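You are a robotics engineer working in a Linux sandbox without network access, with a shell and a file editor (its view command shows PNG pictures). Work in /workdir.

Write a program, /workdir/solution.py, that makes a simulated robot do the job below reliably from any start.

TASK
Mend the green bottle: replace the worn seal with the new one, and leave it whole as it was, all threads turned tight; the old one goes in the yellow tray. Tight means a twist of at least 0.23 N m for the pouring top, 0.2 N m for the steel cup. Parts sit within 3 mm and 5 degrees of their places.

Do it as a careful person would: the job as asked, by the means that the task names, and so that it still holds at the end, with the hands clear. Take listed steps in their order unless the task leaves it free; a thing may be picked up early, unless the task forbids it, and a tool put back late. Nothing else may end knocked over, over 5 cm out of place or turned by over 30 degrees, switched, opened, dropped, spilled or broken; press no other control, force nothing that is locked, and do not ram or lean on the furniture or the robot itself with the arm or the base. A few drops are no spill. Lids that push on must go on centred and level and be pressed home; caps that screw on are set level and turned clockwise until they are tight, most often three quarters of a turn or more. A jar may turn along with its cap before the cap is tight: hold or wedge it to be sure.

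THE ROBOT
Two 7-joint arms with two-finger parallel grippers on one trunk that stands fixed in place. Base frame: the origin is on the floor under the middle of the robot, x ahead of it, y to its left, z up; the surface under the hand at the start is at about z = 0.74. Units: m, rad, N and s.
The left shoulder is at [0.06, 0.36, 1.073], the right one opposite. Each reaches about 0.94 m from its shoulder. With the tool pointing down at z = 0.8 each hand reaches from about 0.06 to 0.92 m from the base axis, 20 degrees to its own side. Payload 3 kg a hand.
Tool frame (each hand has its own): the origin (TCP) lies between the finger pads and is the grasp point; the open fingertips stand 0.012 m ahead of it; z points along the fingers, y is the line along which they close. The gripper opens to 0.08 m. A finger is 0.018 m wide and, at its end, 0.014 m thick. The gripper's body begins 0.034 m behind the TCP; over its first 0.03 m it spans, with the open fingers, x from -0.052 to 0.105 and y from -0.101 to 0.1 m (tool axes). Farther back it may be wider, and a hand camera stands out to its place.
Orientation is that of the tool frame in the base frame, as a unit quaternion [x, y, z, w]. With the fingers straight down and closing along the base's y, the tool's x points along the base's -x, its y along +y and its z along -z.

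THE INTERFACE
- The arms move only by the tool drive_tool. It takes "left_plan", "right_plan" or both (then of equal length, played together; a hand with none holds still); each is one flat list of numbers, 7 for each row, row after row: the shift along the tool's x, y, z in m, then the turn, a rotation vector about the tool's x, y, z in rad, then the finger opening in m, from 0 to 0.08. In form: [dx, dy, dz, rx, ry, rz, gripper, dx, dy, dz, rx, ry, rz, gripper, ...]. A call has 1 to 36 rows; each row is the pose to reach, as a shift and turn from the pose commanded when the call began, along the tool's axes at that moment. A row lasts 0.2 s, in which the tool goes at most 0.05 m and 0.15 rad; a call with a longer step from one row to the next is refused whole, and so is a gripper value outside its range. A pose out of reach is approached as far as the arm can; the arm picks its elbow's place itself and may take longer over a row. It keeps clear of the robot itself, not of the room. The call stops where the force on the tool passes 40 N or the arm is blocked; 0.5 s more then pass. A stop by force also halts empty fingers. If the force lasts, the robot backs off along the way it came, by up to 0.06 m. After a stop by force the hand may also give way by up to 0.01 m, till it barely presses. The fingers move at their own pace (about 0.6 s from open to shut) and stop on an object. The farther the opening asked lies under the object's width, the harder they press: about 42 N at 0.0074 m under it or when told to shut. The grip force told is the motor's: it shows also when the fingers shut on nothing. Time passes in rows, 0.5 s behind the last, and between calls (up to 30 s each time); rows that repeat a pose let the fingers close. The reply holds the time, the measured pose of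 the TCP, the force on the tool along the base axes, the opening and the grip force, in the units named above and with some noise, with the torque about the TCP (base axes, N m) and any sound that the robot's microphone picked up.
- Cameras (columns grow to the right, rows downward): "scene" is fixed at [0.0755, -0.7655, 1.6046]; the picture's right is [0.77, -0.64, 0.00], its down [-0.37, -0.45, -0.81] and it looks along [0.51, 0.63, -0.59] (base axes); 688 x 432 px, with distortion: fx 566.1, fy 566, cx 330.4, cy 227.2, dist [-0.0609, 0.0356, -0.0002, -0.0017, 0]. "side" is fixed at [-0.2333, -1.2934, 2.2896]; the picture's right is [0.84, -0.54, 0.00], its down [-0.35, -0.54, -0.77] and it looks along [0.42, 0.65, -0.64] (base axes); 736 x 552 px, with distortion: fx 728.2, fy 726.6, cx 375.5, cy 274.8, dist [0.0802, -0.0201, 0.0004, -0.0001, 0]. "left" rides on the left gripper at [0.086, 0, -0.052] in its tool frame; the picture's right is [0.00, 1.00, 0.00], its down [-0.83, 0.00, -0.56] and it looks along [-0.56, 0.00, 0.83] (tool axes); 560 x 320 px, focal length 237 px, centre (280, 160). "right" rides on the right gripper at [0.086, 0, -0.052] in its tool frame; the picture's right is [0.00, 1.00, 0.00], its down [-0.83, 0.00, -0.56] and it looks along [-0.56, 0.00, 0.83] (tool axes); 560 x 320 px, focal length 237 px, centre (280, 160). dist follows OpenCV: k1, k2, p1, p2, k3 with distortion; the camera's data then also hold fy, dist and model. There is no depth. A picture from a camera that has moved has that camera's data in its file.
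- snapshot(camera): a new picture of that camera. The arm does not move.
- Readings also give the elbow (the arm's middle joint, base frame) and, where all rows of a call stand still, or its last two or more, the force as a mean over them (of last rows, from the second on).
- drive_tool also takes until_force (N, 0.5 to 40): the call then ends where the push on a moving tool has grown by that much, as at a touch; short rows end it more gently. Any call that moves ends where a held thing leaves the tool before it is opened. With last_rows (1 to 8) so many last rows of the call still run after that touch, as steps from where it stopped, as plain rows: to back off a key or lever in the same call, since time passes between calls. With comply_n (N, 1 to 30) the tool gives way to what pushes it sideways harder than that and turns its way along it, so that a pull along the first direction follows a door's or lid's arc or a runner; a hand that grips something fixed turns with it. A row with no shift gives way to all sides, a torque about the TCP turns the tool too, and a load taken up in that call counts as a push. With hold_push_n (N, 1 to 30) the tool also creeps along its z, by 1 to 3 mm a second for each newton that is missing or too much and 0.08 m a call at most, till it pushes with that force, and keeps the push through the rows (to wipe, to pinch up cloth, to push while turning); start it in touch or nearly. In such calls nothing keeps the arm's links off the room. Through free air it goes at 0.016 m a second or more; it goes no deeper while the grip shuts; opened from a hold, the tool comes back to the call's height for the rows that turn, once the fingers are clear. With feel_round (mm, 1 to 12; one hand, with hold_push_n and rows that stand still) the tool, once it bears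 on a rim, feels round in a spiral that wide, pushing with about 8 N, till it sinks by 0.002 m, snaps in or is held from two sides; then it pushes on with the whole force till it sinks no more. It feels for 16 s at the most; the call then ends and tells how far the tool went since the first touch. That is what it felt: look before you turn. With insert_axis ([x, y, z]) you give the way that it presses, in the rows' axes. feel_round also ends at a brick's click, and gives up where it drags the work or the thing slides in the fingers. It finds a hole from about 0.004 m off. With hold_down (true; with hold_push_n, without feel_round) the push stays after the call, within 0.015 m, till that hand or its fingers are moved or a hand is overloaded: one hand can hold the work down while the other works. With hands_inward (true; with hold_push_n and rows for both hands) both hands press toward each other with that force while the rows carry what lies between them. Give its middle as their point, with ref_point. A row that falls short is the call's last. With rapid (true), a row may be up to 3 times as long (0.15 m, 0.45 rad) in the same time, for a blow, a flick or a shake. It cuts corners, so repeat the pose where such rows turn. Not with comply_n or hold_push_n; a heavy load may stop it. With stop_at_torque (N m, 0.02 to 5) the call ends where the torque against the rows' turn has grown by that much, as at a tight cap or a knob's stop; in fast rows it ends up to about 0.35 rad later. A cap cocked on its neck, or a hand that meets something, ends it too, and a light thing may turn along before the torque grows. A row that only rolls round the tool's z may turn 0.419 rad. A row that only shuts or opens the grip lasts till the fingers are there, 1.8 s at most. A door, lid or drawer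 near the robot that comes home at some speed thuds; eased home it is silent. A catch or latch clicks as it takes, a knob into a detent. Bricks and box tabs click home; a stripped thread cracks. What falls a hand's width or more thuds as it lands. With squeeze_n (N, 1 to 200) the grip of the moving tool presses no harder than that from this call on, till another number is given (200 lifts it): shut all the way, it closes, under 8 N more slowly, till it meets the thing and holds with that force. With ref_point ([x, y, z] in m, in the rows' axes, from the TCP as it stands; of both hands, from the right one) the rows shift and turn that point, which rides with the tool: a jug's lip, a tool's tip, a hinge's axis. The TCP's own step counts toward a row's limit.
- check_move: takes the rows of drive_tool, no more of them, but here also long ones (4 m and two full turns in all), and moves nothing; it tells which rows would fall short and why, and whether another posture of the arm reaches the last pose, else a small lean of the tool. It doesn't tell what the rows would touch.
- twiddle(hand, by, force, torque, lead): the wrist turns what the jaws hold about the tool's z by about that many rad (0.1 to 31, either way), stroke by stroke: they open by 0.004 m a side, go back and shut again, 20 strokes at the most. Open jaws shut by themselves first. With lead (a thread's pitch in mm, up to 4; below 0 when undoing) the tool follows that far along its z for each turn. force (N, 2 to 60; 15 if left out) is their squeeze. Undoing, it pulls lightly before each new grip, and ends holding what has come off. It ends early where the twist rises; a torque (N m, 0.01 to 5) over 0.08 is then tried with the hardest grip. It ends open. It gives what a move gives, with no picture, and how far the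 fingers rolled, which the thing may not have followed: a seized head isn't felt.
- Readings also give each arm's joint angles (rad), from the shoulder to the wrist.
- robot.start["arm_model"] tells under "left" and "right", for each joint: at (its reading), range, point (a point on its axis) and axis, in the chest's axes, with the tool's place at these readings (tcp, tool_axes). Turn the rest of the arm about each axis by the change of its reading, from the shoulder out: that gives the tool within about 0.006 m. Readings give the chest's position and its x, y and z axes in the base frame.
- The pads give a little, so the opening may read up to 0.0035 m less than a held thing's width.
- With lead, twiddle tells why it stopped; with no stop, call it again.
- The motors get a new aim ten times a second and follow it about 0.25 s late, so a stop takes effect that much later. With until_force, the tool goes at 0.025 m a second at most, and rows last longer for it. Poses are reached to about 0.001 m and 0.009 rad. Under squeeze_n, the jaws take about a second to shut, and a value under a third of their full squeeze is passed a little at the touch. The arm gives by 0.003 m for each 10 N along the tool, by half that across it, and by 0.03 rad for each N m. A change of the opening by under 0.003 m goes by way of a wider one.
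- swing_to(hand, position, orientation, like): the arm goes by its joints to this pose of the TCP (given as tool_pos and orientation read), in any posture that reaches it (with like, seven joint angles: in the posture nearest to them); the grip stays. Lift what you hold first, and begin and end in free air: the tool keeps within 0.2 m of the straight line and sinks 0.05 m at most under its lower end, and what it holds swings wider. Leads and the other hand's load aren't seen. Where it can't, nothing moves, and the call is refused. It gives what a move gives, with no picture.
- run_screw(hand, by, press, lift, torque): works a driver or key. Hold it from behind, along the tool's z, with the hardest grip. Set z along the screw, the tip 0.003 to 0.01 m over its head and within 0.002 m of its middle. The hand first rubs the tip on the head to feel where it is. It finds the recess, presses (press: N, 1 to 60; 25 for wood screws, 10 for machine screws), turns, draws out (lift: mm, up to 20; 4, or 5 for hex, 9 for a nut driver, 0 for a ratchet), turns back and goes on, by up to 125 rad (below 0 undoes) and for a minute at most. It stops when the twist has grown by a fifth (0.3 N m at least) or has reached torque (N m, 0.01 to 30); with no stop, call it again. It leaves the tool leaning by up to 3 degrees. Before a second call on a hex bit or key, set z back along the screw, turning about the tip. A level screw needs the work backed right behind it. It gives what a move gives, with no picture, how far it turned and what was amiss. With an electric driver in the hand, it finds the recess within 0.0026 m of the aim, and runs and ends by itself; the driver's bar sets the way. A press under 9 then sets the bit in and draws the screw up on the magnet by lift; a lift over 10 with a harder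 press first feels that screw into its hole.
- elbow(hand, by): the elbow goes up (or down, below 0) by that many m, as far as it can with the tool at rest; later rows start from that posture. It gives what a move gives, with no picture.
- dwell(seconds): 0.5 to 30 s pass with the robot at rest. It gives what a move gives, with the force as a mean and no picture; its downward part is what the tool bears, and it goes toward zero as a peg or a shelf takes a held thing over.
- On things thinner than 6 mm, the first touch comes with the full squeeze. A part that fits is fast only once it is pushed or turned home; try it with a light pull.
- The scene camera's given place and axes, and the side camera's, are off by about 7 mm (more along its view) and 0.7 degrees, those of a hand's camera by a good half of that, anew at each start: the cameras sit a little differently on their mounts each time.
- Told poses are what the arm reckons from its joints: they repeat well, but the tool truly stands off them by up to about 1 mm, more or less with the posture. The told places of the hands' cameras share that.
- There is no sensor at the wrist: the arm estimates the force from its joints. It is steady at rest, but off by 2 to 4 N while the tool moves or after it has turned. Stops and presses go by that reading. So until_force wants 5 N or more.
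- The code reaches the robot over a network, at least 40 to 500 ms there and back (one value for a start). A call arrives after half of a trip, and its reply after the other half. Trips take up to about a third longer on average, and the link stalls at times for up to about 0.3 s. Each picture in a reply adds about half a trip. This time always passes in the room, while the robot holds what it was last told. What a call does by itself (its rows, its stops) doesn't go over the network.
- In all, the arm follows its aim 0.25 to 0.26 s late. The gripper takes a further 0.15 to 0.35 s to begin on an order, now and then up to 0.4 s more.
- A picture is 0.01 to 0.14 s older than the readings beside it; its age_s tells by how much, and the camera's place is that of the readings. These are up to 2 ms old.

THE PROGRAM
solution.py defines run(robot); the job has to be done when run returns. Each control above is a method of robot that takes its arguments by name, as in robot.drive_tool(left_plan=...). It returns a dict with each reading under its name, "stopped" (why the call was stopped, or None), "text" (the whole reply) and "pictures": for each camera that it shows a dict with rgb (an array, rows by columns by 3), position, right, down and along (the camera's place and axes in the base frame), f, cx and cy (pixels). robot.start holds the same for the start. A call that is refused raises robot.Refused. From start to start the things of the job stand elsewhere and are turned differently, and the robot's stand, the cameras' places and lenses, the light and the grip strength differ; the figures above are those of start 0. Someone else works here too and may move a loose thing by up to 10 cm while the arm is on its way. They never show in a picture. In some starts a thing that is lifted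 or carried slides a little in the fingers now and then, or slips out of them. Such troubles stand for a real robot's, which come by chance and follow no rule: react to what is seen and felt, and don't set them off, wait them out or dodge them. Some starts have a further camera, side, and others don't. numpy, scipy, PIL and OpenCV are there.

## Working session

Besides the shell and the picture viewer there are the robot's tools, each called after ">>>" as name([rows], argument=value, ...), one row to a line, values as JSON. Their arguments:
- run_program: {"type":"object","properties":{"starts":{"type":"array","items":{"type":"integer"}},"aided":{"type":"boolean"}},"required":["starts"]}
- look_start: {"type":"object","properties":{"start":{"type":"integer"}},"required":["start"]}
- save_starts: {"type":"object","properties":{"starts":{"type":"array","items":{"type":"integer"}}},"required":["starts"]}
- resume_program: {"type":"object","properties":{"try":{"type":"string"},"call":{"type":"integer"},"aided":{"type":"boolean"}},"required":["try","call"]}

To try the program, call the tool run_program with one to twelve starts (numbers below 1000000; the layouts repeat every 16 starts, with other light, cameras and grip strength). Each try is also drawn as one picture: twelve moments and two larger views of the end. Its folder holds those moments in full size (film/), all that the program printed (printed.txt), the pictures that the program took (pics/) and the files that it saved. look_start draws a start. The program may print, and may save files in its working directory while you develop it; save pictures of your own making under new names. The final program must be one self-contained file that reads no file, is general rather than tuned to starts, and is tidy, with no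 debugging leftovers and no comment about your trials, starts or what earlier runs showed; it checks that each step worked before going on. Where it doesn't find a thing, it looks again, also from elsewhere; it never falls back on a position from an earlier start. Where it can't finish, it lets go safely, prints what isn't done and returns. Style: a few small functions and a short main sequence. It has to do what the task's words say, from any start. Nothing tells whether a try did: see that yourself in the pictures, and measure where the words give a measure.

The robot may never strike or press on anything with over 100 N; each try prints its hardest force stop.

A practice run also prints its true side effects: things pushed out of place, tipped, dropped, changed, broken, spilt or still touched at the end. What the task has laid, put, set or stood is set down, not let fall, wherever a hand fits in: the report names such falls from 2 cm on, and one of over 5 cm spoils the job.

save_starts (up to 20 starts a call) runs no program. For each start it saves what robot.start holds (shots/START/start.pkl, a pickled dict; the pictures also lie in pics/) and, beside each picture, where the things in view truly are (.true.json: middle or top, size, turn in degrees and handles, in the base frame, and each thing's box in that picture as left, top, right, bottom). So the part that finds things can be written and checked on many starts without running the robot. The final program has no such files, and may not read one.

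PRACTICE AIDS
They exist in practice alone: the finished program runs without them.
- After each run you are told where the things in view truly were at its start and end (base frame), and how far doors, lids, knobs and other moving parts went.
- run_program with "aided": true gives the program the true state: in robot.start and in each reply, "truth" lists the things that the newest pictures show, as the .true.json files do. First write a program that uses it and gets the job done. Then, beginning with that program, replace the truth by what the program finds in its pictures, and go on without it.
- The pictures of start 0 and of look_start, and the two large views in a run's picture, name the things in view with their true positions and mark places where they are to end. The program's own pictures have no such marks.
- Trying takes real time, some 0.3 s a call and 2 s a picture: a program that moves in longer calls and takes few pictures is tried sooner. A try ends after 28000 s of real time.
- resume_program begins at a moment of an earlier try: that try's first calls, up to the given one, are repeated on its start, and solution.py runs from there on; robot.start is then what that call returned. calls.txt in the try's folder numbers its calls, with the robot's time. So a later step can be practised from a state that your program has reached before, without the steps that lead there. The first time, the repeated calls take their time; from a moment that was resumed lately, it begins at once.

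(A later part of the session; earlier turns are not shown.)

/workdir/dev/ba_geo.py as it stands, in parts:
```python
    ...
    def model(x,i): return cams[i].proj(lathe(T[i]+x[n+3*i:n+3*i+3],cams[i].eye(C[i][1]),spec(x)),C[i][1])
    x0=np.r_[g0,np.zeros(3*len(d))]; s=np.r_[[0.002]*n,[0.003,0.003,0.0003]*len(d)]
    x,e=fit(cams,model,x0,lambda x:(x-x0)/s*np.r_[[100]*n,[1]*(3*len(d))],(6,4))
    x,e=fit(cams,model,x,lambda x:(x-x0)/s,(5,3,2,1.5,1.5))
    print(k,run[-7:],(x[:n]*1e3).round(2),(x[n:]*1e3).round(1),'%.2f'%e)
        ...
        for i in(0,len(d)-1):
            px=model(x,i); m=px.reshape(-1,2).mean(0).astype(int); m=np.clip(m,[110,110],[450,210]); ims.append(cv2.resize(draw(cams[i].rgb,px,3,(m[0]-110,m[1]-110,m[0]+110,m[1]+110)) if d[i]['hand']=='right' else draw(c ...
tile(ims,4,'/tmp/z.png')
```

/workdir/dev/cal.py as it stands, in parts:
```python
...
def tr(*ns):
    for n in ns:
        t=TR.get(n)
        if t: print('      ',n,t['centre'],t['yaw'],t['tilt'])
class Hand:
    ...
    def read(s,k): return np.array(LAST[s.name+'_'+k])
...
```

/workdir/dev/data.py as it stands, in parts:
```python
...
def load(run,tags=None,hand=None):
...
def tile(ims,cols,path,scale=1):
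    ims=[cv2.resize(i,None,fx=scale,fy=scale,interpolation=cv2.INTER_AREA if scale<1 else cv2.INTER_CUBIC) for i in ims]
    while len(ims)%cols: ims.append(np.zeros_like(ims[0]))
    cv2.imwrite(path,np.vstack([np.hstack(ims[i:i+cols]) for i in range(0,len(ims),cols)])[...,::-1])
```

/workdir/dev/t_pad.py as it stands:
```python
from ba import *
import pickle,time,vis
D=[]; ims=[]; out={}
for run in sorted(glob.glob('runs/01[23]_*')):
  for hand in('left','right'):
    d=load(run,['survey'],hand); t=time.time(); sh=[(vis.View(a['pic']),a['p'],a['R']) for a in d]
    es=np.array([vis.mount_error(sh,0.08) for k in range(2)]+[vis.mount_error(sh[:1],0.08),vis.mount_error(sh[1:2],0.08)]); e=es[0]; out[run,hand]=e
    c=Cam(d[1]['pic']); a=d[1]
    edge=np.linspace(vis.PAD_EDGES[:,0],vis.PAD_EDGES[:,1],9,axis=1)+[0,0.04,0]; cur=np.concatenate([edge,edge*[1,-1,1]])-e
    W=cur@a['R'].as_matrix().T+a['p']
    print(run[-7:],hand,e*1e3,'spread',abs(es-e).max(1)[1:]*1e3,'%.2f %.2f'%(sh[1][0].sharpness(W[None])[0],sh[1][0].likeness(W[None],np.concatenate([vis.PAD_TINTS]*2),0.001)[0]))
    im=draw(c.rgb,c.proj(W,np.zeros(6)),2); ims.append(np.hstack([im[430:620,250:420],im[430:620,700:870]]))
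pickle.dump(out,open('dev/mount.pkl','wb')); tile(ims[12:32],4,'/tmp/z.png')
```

View /tmp/z.png

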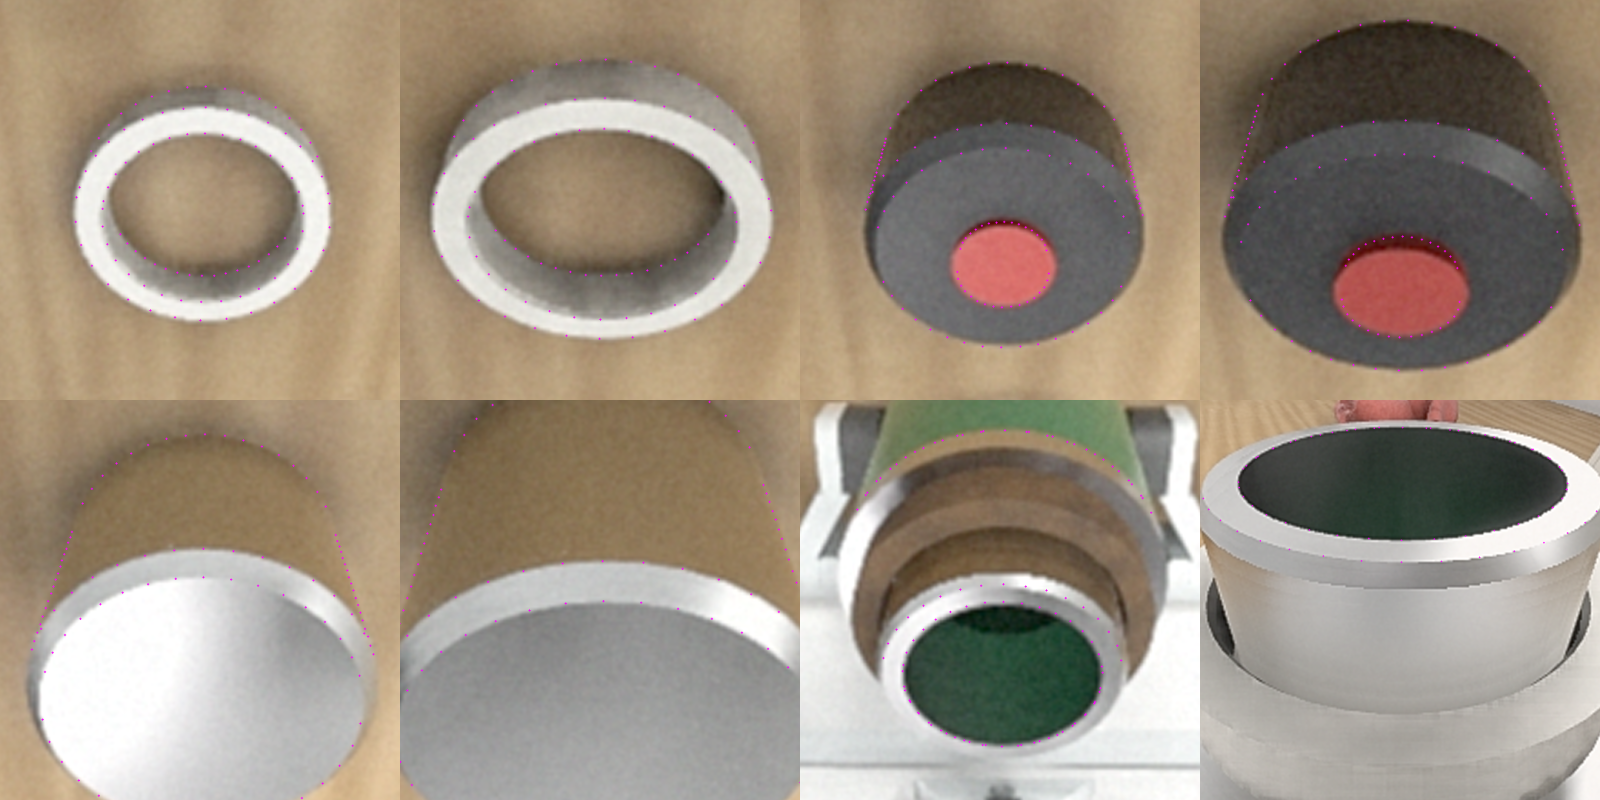

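```bash
cd /workdir && python3 - <<'E'
s=open('dev/ba_geo.py').read()
a=s.index(" 'ring'"); b=s.index("}\nims")
s=s[:a]+""" 'top':(lambda g:[(g[0],g[6],g[6],-1,1),(g[0],g[6],g[6],1.3,2.7),(g[1],g[2],g[2],-1,1),(g[1],g[3],g[3],-.9,.9),(g[1],-.012,.006,1,1),(g[1],-.012,.006,-1,-1),(g[4],g[5],g[5],1.05,2.95),(g[4],g[5],g[5],-.9,.9)],[0.023,0.026,0.0085,-0.015,0.008,0.015,0.0115],'pouring top',['put pouring top','hover pouring top','near pouring top'],'left'),
 'neck':(lambda g:[(g[0],g[1],g[1],-1,1),(g[0],g[1],g[1],1.05,2.95),(g[2],g[1],g[1],-1,1),(g[2],g[1],g[1],1.2,2.8),(g[3],g[4],g[4],-1,1),(g[5],g[6],g[6],-.9,.9),(0.03,g[7],g[7],-.8,.8)],[0.0158,0.0685,0.0188,0.020,0.067,0.028,0.0465,0.039],'vacuum bottle',['above worn','seal on'],None),
"""+s[b:]
s=s.replace("(6,4))","(6,4,2))").replace("(5,3,2,1.5,1.5)","(2,1.5,1.5,1.5)").replace("[0.003,0.003,0.0003]","[0.0005,0.0005,0.0003]").replace("(400,400),interpolation=cv2.INTER_AREA","(600,600),interpolation=cv2.INTER_AREA").replace("tile(ims,4,","tile(ims,2,").replace("m[0]-110,m[1]-110,m[0]+110,m[1]+110","m[0]-140,0,m[0]+140,280")
open('dev/ba_geo2.py','w').write(s)
E
OMP_NUM_THREADS=1 python3 dev/t_pad.py > /tmp/pad.txt;  awk '{print $1,$2,$(NF-4),$(NF-3),$(NF-2),$(NF-1)}' /tmp/pad.txt | paste - - - ; OMP_NUM_THREADS=1 python3 dev/ba_geo2.py
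```

```text
_start0 left [0.0012 0.0355 0.0549] 0.76	_start0 right [0.0006 0.045 0.0397] 0.78	start14 left [0.0068 0.0114 0.0265] 0.73
start14 right [0.0043 0.0124 0.0192] 0.78	start15 left [0.0032 0.0186 0.0186] 0.79	start15 right [0.0062 0.015 0.0193] 0.72
_start2 left [0.0053 0.0322 0.0284] 0.74	_start2 right [0.0028 0.0046 0.0075] 0.79	_start6 left [0.003 0.0423 0.0377] 0.73
_start6 right [0.005 0.008 0.0119] 0.81	_start9 left [0.0071 0.0206 0.0145] 0.76	_start9 right 0.0685 0.083 ] 0.71
start16 left [0.0037 0.0146 0.0101] 0.71	start16 right [0.0206 0.0219 0.0338] 0.78	start17 left [0.0118 0.033 0.0231] 0.71
start17 right [0.0053 0.0229 0.0105] 0.74	start18 left [0.0065 0.0581 0.0217] 0.70	start18 right 0.0545 0.029 ] 0.76
start19 left [0.0064 0.0449 0.0697] 0.75	start19 right [0.0044 0.0356 0.0144] 0.71	start20 left [0.0076 0.0553 0.0066] 0.66
start20 right [0.0058 0.0523 0.0188] 0.70	start21 left [0.0022 0.0246 0.0374] 0.66	start21 right [0.0069 0.0284 0.0332] 0.77
start23 left [0.0148 0.04 0.0274] 0.78	start23 right 0.0665 0.049 ] 0.72	start24 left [0.0079 0.0244 0.0254] 0.75
start24 right [0.006 0.046 0.0049] 0.74	start26 left [0.007 0.0305 0.0383] 0.76	start26 right [0.006 0.0216 0.0384] 0.66
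start27 left [0.0028 0.0425 0.0518] 0.78	start27 right [0.0096 0.0255 0.0262] 0.80	start28 left [0.0018 0.0035 0.0116] 0.73
start28 right [0.0059 0.019 0.0442] 0.74	start29 left [0.0037 0.0306 0.0123] 0.70	start29 right [0.0083 0.0131 0.0387] 0.78
top _start0 [ 23.    25.88   9.   -14.87   9.17  15.02  11.88] [ 0.6 -0.1 -0.   0.4  0.4 -0.1  0.6  0.   0.3] 0.10
top start14 [ 22.97  25.74   9.22 -14.04   9.19  15.4   12.26] [ 0.1 -0.1  0.   0.2 -0.3  0.1  0.4  0.  -0. ] 0.11
top _start6 [ 22.99  25.62   9.22 -13.91   9.21  15.54  12.44] [-0.2 -0.3  0.2  0.2 -0.3  0.  -0.   0.  -0.1] 0.11
top _start9 [ 23.14  26.15   7.5  -16.79   9.27  13.62  10.41] [-0.2  0.4 -0.1  0.1  0.7 -0.1 -0.3 -0.   0.1] 0.11
neck _start0 [15.83 69.08 19.03 20.11 67.65 26.63 47.37 40.67] [ 1.2  0.3  0.1  1.1  0.   0.1  0.5 -0.1 -0.2  0.7 -0.6  0. ] 0.19
neck start14 [15.93 68.64 19.14 20.09 67.05 26.25 46.52 40.29] [-0.2 -1.3  0.  -0.2 -0.6  0.1 -0.6  0.2 -0.5 -0.5  0.4  0. ] 0.24
neck _start6 [15.71 68.37 18.89 20.06 67.01 27.26 45.73 40.2 ] [ 0.2  0.4  0.1 -0.3  1.2 -0.1 -0.8 -0.4 -0.  -0.7  0.3  0. ] 0.20
neck _start9 [15.89 68.22 19.09 20.07 66.68 26.55 46.01 40.15] [ 0.1 -0.  -0.8 -0.8 -0.1  0.3  0.4 -0.3 -2.1 -0.1  0.5  0.3] 0.20
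```

View /tmp/z.png

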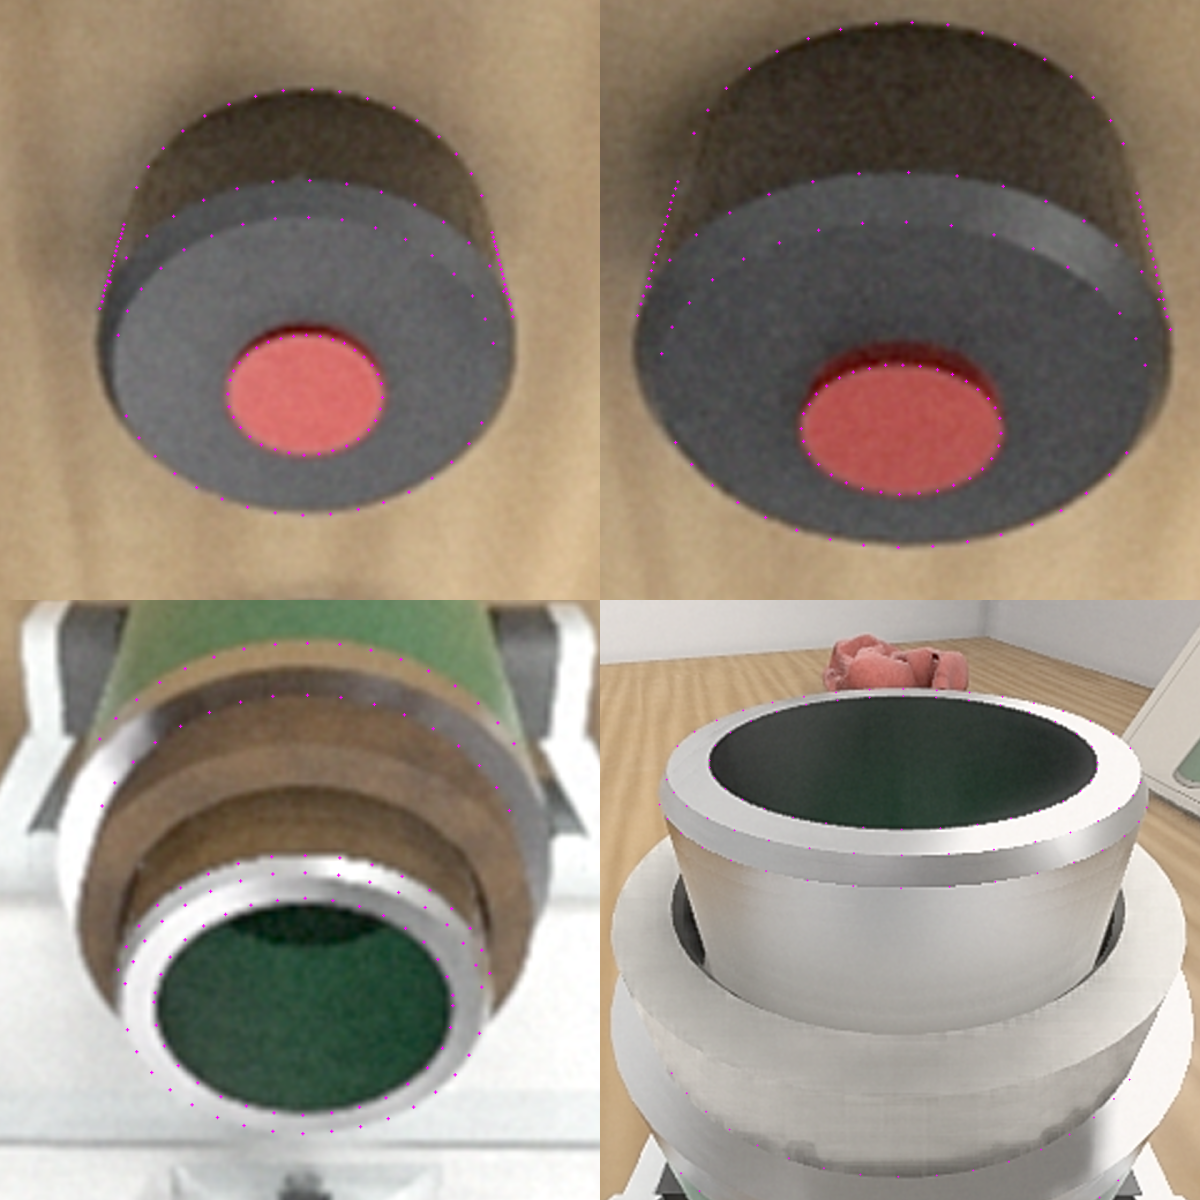

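```bash
mkdir -p /workdir/src && cd /workdir && cat > src/a_sight.py <<'E'
"""Replace the worn seal of the green vacuum bottle.

The right hand holds the bottle from the side while the left one works on it from above. Things are
found with the hand cameras, by laying the edges of their known shapes over the pictures.
A pose is (x, y, z, slope x, slope y): the middle of a thing's underside and the lean of its axis.
"""
import math
from collections import namedtuple

import cv2
import numpy as np
from scipy.spatial.transform import Rotation

UP = np.array([0.0, 0.0, 1.0])
TABLE = 0.74
RANDOM = np.random.default_rng(0)

# ---------------------------------------------------------------- the things

# A tint weighs the step in log red, green and blue across an edge, from its right side to its left.
PLAIN, PALE, DARK = (0, 0, 0), (-2.5, 0, 2.5), (-0.7, -0.7, -0.7)
GREEN, RED = (-2, 2, 0), (1.5, -1.5, 0)

# grip: TCP over the underside; seat: underside over the table when in place; tight: twist, N m.
# An edge is (radius, from height, to height, from, to, tint). It runs round the axis in quarter
# turns: 0 faces the camera, 1 and -1 lie on the outline, 2 is the far side.
Shape = namedtuple("Shape", "name radius height grip seat tight edges")


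def ring_edges(tint):
    return ((0.0262, 0.01, 0.01, 1, 3, tint), (0.0262, 0, 0, -0.9, 0.9, tint),
            (0.021, 0.01, 0.01, 0.9, -0.9, tint), (0.021, 0, 0, 2.6, 1.4, tint),
            (0.0262, 0.01, 0.01, -1, 1, PLAIN), (0.021, 0.01, 0.01, 1, 3, PLAIN))


NEW_SEAL = Shape("new seal", 0.026, 0.01, 0.014, 0.115, 0, ring_edges(PALE))
WORN_SEAL = Shape("worn seal", 0.026, 0.01, 0.014, 0.115, 0, ring_edges(DARK))
TOP = Shape("pouring top", 0.026, 0.03, 0.019, 0.125, 0.23, (
    (0.023, 0.027, 0.027, 1.3, 2.7, DARK), (0.026, 0, 0, -0.9, 0.9, DARK),
    (0.026, 0.002, 0.022, 1, 1, DARK), (0.026, 0.022, 0.002, -1, -1, DARK),
    (0.0092, 0.03, 0.03, -1, 1, RED), (0.0092, 0.03, 0.03, 1, 3, RED),
    (0.026, 0.024, 0.024, -1, 1, PLAIN)))
CUP = Shape("steel cup", 0.03, 0.051, 0.034, 0.115, 0.2, (
    (0.0271, 0.051, 0.051, 1.2, 2.8, PALE), (0.03, 0.0477, 0.0477, -1, 1, PALE),
    (0.0271, 0.051, 0.051, -1, 1, PLAIN), (0.03, 0, 0, -0.9, 0.9, PLAIN),
    (0.03, 0.004, 0.044, 1, 1, PLAIN), (0.03, 0.044, 0.004, -1, -1, PLAIN)))
NECK = Shape("neck", 0.02, 0.022, 0, 0.115, 0, (
    (0.0158, 0.022, 0.022, -1, 1, DARK), (0.0158, 0.022, 0.022, 1, 3, DARK),
    (0.02, 0.0205, 0.0205, -1, 1, PLAIN)))
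BOTTLE = Shape("bottle", 0.03, 0.166, 0.06, 0, 0, (
    (0.03, 0.008, 0.105, 1, 1, GREEN), (0.03, 0.105, 0.008, -1, -1, GREEN),
    (0.03, 0.108, 0.108, 0.9, -0.9, GREEN), (0.03, 0.005, 0.005, -0.9, 0.9, GREEN)))
TRAY_SIZE, TRAY_RIM, TRAY_FLOOR = (0.1, 0.12), 0.022, 0.004

# The ends of a finger pad's edges, from the middle of its face; the first four have it on their left.
PAD_EDGES = np.array([
    [(9, 8.5, 9.6), (9, 0, 9.6)], [(9, 9.4, -4), (9, 9.4, 8.5)], [(-9, 0.33, 0), (-9, 0.33, -5)],
    [(-7, 8.65, -5.3), (7, 8.65, -5.3)], [(9, 1, -5.3), (9, 8, -5.3)], [(9, 14.5, -4), (9, 14.5, 8)],
    [(-9, 1, -5.3), (-9, 8, -5.3)]]) / 1000


def at(point, z):
    return np.array([point[0], point[1], z], float)


def upright(point, z):
    return np.array([point[0], point[1], z, 0, 0], float)


def apart(a, b):
    return math.hypot(a[0] - b[0], a[1] - b[1])


def tilt(pose):
    return math.degrees(math.atan(math.hypot(*pose[3:])))


def heading(angle):
    return np.array([math.cos(angle), math.sin(angle), 0.0])


def unit(vectors):
    return vectors / (np.linalg.norm(vectors, axis=-1, keepdims=True) + 1e-9)


def grid(*ticks):
    return np.stack(np.meshgrid(*ticks, indexing="ij"), axis=-1)


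# ---------------------------------------------------------------- seeing

class View:
    """A picture with the place and axes (right, down, along) of its camera."""

    def __init__(self, picture, eye, axes):
        self.eye, self.axes, self.focal = eye, axes, picture["f"]
        self.centre = np.float32([picture["cx"], picture["cy"]]) - 0.5
        rgb = cv2.GaussianBlur(picture["rgb"].astype(np.float32), (0, 0), 0.8) + 6
        self.logs = np.log(rgb)
        self.shade = rgb / cv2.GaussianBlur(rgb.mean(axis=2), (0, 0), 15)[..., None]

    def project(self, points):
        local = ((points - self.eye) @ self.axes.T).astype(np.float32)
        scale = self.focal / np.maximum(local[..., 2:], 0.005)
        return local[..., :2] * scale + self.centre, scale

    def sample(self, image, pixels):
        rows = pixels.reshape(len(pixels), -1, 2)
        values = cv2.remap(image, rows, None, cv2.INTER_LINEAR, borderValue=(math.nan,) * 3)
        return values.reshape(pixels.shape[:-1] + image.shape[2:])

    def hues(self, points):
        """Log red over green and green over blue at these points, less those of the table's wood."""
        hues = self.logs[..., :2] - self.logs[..., 1:]
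        woody = np.all((hues > (0.08, 0.2)) & (hues < (0.7, 1.0)), axis=2)
        wood = np.median(hues[woody], axis=0) if woody.any() else np.float32(math.nan)
        return self.sample(hues - wood, self.project(points)[0])

    def _steps(self, image, curves, reach):
        pixels, scale = self.project(curves)
        along = np.gradient(pixels, axis=-2)
        across = unit(along)[..., ::-1] * np.float32([1, -1]) * np.maximum(reach * scale, 1)
        steps = self.sample(image, pixels + across) - self.sample(image, pixels - across)
        length = np.linalg.norm(along, axis=-1)
        return np.nan_to_num(steps), length / (length.sum(axis=(1, 2), keepdims=True) + 1e-9)

    def likeness(self, curves, tints, reach):
        """For each set of curves: how well the colours on their two sides fit the tints, up to 1."""
        tinted = tints.any(axis=1)
        steps, share = self._steps(self.logs, curves[:, tinted], reach)
        match = np.einsum("ncpk,ck->ncp", steps, tints[tinted].astype(np.float32))
        return (np.clip(match, -1, 1) * share).sum(axis=(1, 2))

    def sharpness(self, curves, reach=0):
        """For each set of curves: how much of them lies on edges of the picture, up to 1."""
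        steps, share = self._steps(self.shade, curves, reach)
        return (np.tanh(np.linalg.norm(steps, axis=-1) / 0.6) * share).sum(axis=(1, 2))

    def fit(self, draw, tints, guess, spread):
        """Cross-entropy search, coarse to fine, for the numbers that draw() turns into the best curves."""
        cover = spread.T @ spread
        for count, reach in [(5000, 0.002), (1500, 0.0015), (800, 0.001), (500, 0.0007)] + [(300, 0)] * 8:
            trials = RANDOM.multivariate_normal(guess, cover, count)
            curves = draw(trials)
            score = self.sharpness(curves, reach) + (self.likeness(curves, tints, reach) if reach else 0)
            best = trials[np.argsort(score)[-30:]]
            guess, cover = best.mean(axis=0), 1.2 * np.cov(best.T) + 0.2 * cover
        return guess


def draw_shape(shape, poses, eye, count=15):
    """The shape's edges at each pose, as seen from the eye: points by pose, edge and place along it."""
    radius, low, high, first, last = np.array([edge[:5] for edge in shape.edges]).T
    axis = unit(np.column_stack([poses[:, 3:], np.ones(len(poses))]))
    sideways = np.cross(axis, eye - poses[:, :3])
    frames = np.stack([np.cross(unit(sideways), axis), unit(sideways), axis], axis=1)
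    beyond = np.arcsin(np.minimum(radius / (np.linalg.norm(sideways, axis=1)[:, None] + 1e-9), 1))
    angle = np.linspace(first, last, count, axis=1) * math.pi / 2
    angle = (angle - beyond[..., None] * np.sin(angle)).astype(np.float32)
    local = np.stack([radius[:, None] * np.cos(angle), radius[:, None] * np.sin(angle),
                      np.broadcast_to(np.linspace(low, high, count, axis=1), angle.shape)], axis=-1)
    return local @ frames[:, None] + poses[:, None, None, :3]


def tints_of(shape):
    return np.array([edge[5] for edge in shape.edges])


def spot(shape, views, xs, ys, z):
    """The upright pose on this grid that looks most like the shape in the better half of the views."""
    poses = grid(xs, ys, [z], [0], [0]).reshape(len(xs), len(ys), 5)
    maps = []
    for view in views:
        scores = [view.likeness(draw_shape(shape, row, view.eye, 7), tints_of(shape), 0.0025) for row in poses]
        maps.append(cv2.dilate(np.array(scores), np.ones((3, 3))) if len(views) > 1 else scores)
    scores = np.sort(maps, axis=0)[len(views) // 2:].mean(axis=0)
    return poses.reshape(-1, 5)[scores.argmax()], scores.max()


def measure(shape, view, guess, spread):
    """The pose near the guess that fits the view best, and how like the shape it looks there."""
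    pose = view.fit(lambda poses: draw_shape(shape, poses, view.eye), tints_of(shape), guess, spread)
    return pose, view.likeness(draw_shape(shape, pose[None], view.eye), tints_of(shape), 0.0015)[0]


def calibrate(picture, eye, axes, opening):
    """A hand camera's true place and axes in its tool frame, from where it sees the finger pads."""
    pad = np.linspace(PAD_EDGES[:, 0], PAD_EDGES[:, 1], 9, axis=1) + (0, opening / 2, 0)
    pads = np.concatenate([pad, pad[:, ::-1] * (1, -1, 1)])

    def draw(errors):
        rolls = Rotation.from_rotvec(errors[:, 3:] * axes[2]).as_matrix()
        return (pads - eye - errors[:, None, None, :3]) @ rolls[:, None] + eye

    tints = np.array(([DARK] * 4 + [PLAIN] * 3) * 2)
    error = View(picture, eye, axes).fit(draw, tints, np.zeros(4), np.diag([0.005, 0.004, 0.005, 0.005]))
    return eye + error[:3], Rotation.from_rotvec(error[3] * axes[2]).apply(axes)


def find_tray(views):
    """The corners of the tray's rim: the yellow patch that is most nearly an oblong of its size."""
    cells = grid(np.arange(0.3, 1.0, 0.002), np.arange(-0.7, 0.7, 0.002), [TABLE + TRAY_RIM])[:, :, 0]
    best, corners = 0.3, None
    for view in views:
        hues = view.hues(cells)
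        yellow = (hues[..., 1] - hues[..., 0] > 0.3) & (hues[..., 0] > -0.4) & (hues[..., 1] > 0.1)
        yellow = cv2.morphologyEx(yellow.astype(np.uint8), cv2.MORPH_OPEN, np.ones((3, 3)))
        for patch in cv2.findContours(yellow, cv2.RETR_EXTERNAL, cv2.CHAIN_APPROX_SIMPLE)[0]:
            box = cv2.minAreaRect(patch)
            misfit = np.abs(np.sort(box[1]) * 0.002 / TRAY_SIZE - 1).sum()
            misfit += 2 * (1 - cv2.contourArea(patch) / max(np.prod(box[1]), 1))
            if misfit < best:
                best, corners = misfit, cells[0, 0] + np.pad(cv2.boxPoints(box)[:, ::-1] * 0.002, ((0, 0), (0, 1)))
    return corners


def find_clutter(views):
    """Points that may be solid: what stands on places where fewer than two views show bare wood."""
    cells = grid(np.arange(0.2, 1.05, 0.01), np.arange(-0.7, 0.7, 0.01), TABLE + np.arange(0.005, 0.25, 0.015))
    bare = sum(np.linalg.norm(view.hues(cells), axis=-1) < 0.2 for view in views)
    return cells[np.logical_and.accumulate(bare < 2, axis=2)]
E
cat > dev/off.py <<'E'
import sys,os,time,pickle; sys.path[:0]=['dev','src']
from data import *
from ba import draw
import a_sight as S
k=np.radians(34.2); AX=np.array([[0,1,0],[-np.cos(k),0,-np.sin(k)],[-np.sin(k),0,np.cos(k)]]); EYE=np.array([0.0863,0,-0.0522])
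_M={}
def mount(run,hand):
    if (run,hand) not in _M: _M[run,hand]=S.calibrate(load(run,['survey'],hand)[0]['pic'],EYE,AX,0.08)
    return _M[run,hand]
def view(run,a):
    e,A=mount(run,a['hand']); v=S.View(a['pic'],a['p']+a['R'].apply(e),a['R'].apply(A)); v.rgb=a['pic']['rgb']; return v
def truth(run,name,a=None):
    t=(a or load(run,['survey'])[-1])['truth'].get(name); return None if t is None or t['centre'] is None else np.array(t['centre'])
def over(v,shape,pose,half=70,size=260):
    px=v.project(S.draw_shape(shape,pose[None],v.eye))[0]; m=np.clip(px.reshape(-1,2).mean(0).astype(int),[half,half],[560-half,320-half])
    return cv2.resize(draw(v.rgb,px,2,(m[0]-half,m[1]-half,m[0]+half,m[1]+half)),(size,size),interpolation=cv2.INTER_AREA)
E
cat > dev/t_survey.py <<'E'
from off import *
ims=[]
for run in sorted(glob.glob('runs/013_*')):
    d=load(run,['survey']); V=[view(run,a) for a in d]; t=time.time(); xs,ys=np.arange(0.3,1.0,0.005),np.arange(-0.65,0.65,0.005)
    b,sb=S.spot(S.BOTTLE,V,xs,ys,0.74); t1=time.time()-t; n,sn=S.spot(S.NEW_SEAL,V,xs,ys,0.74); t=time.time(); tr=S.find_tray(V); C=S.find_clutter(V); t2=time.time()-t
    tt=truth(run,'yellow tray')
    print(run[-7:],'bottle',((b[:2]-truth(run,'vacuum bottle')[:2])*1e3).round(0),'%.2f'%sb,'seal',((n[:2]-truth(run,'new seal')[:2])*1e3).round(0),'%.2f'%sn,'tray',None if tr is None else ((tr.mean(0)-tt)[:2]*1e3).round(0),len(C),'%.1f %.1f'%(t1,t2),flush=True)
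    H=np.zeros((85,140)); ij=np.round((C[:,:2]-(0.2,-0.7))/0.01).astype(int); np.maximum.at(H,(ij[:,0],ij[:,1]),C[:,2]-0.73)
    im=cv2.applyColorMap((H/0.26*255).astype('uint8'),cv2.COLORMAP_TURBO)[...,::-1].copy(); im[H==0]=0; ims.append(cv2.resize(im[::-1,::-1],None,fx=3,fy=3,interpolation=cv2.INTER_NEAREST))
tile(ims,3,'/tmp/z.png')
E
OMP_NUM_THREADS=1 python3 dev/t_survey.py
```

```text
start16 bottle [-4. -4.] 0.39 seal [ 5. -4.] 0.64 tray [-0. -2.] 71960 1.7 0.4Traceback (most recent call last):
  File "/workdir/dev/t_survey.py", line 8, in <module>
    H=np.zeros((85,140)); ij=np.round((C[:,:2]-(0.2,-0.7))/0.01).astype(int); np.maximum.at(H,(ij[:,0],ij[:,1]),C[:,2]-0.73)
                                                                              ~~~~~~~~~~~~~^^^^^^^^^^^^^^^^^^^^^^^^^^^^^^^^^
IndexError: index 85 is out of bounds for axis 0 with size 85
```

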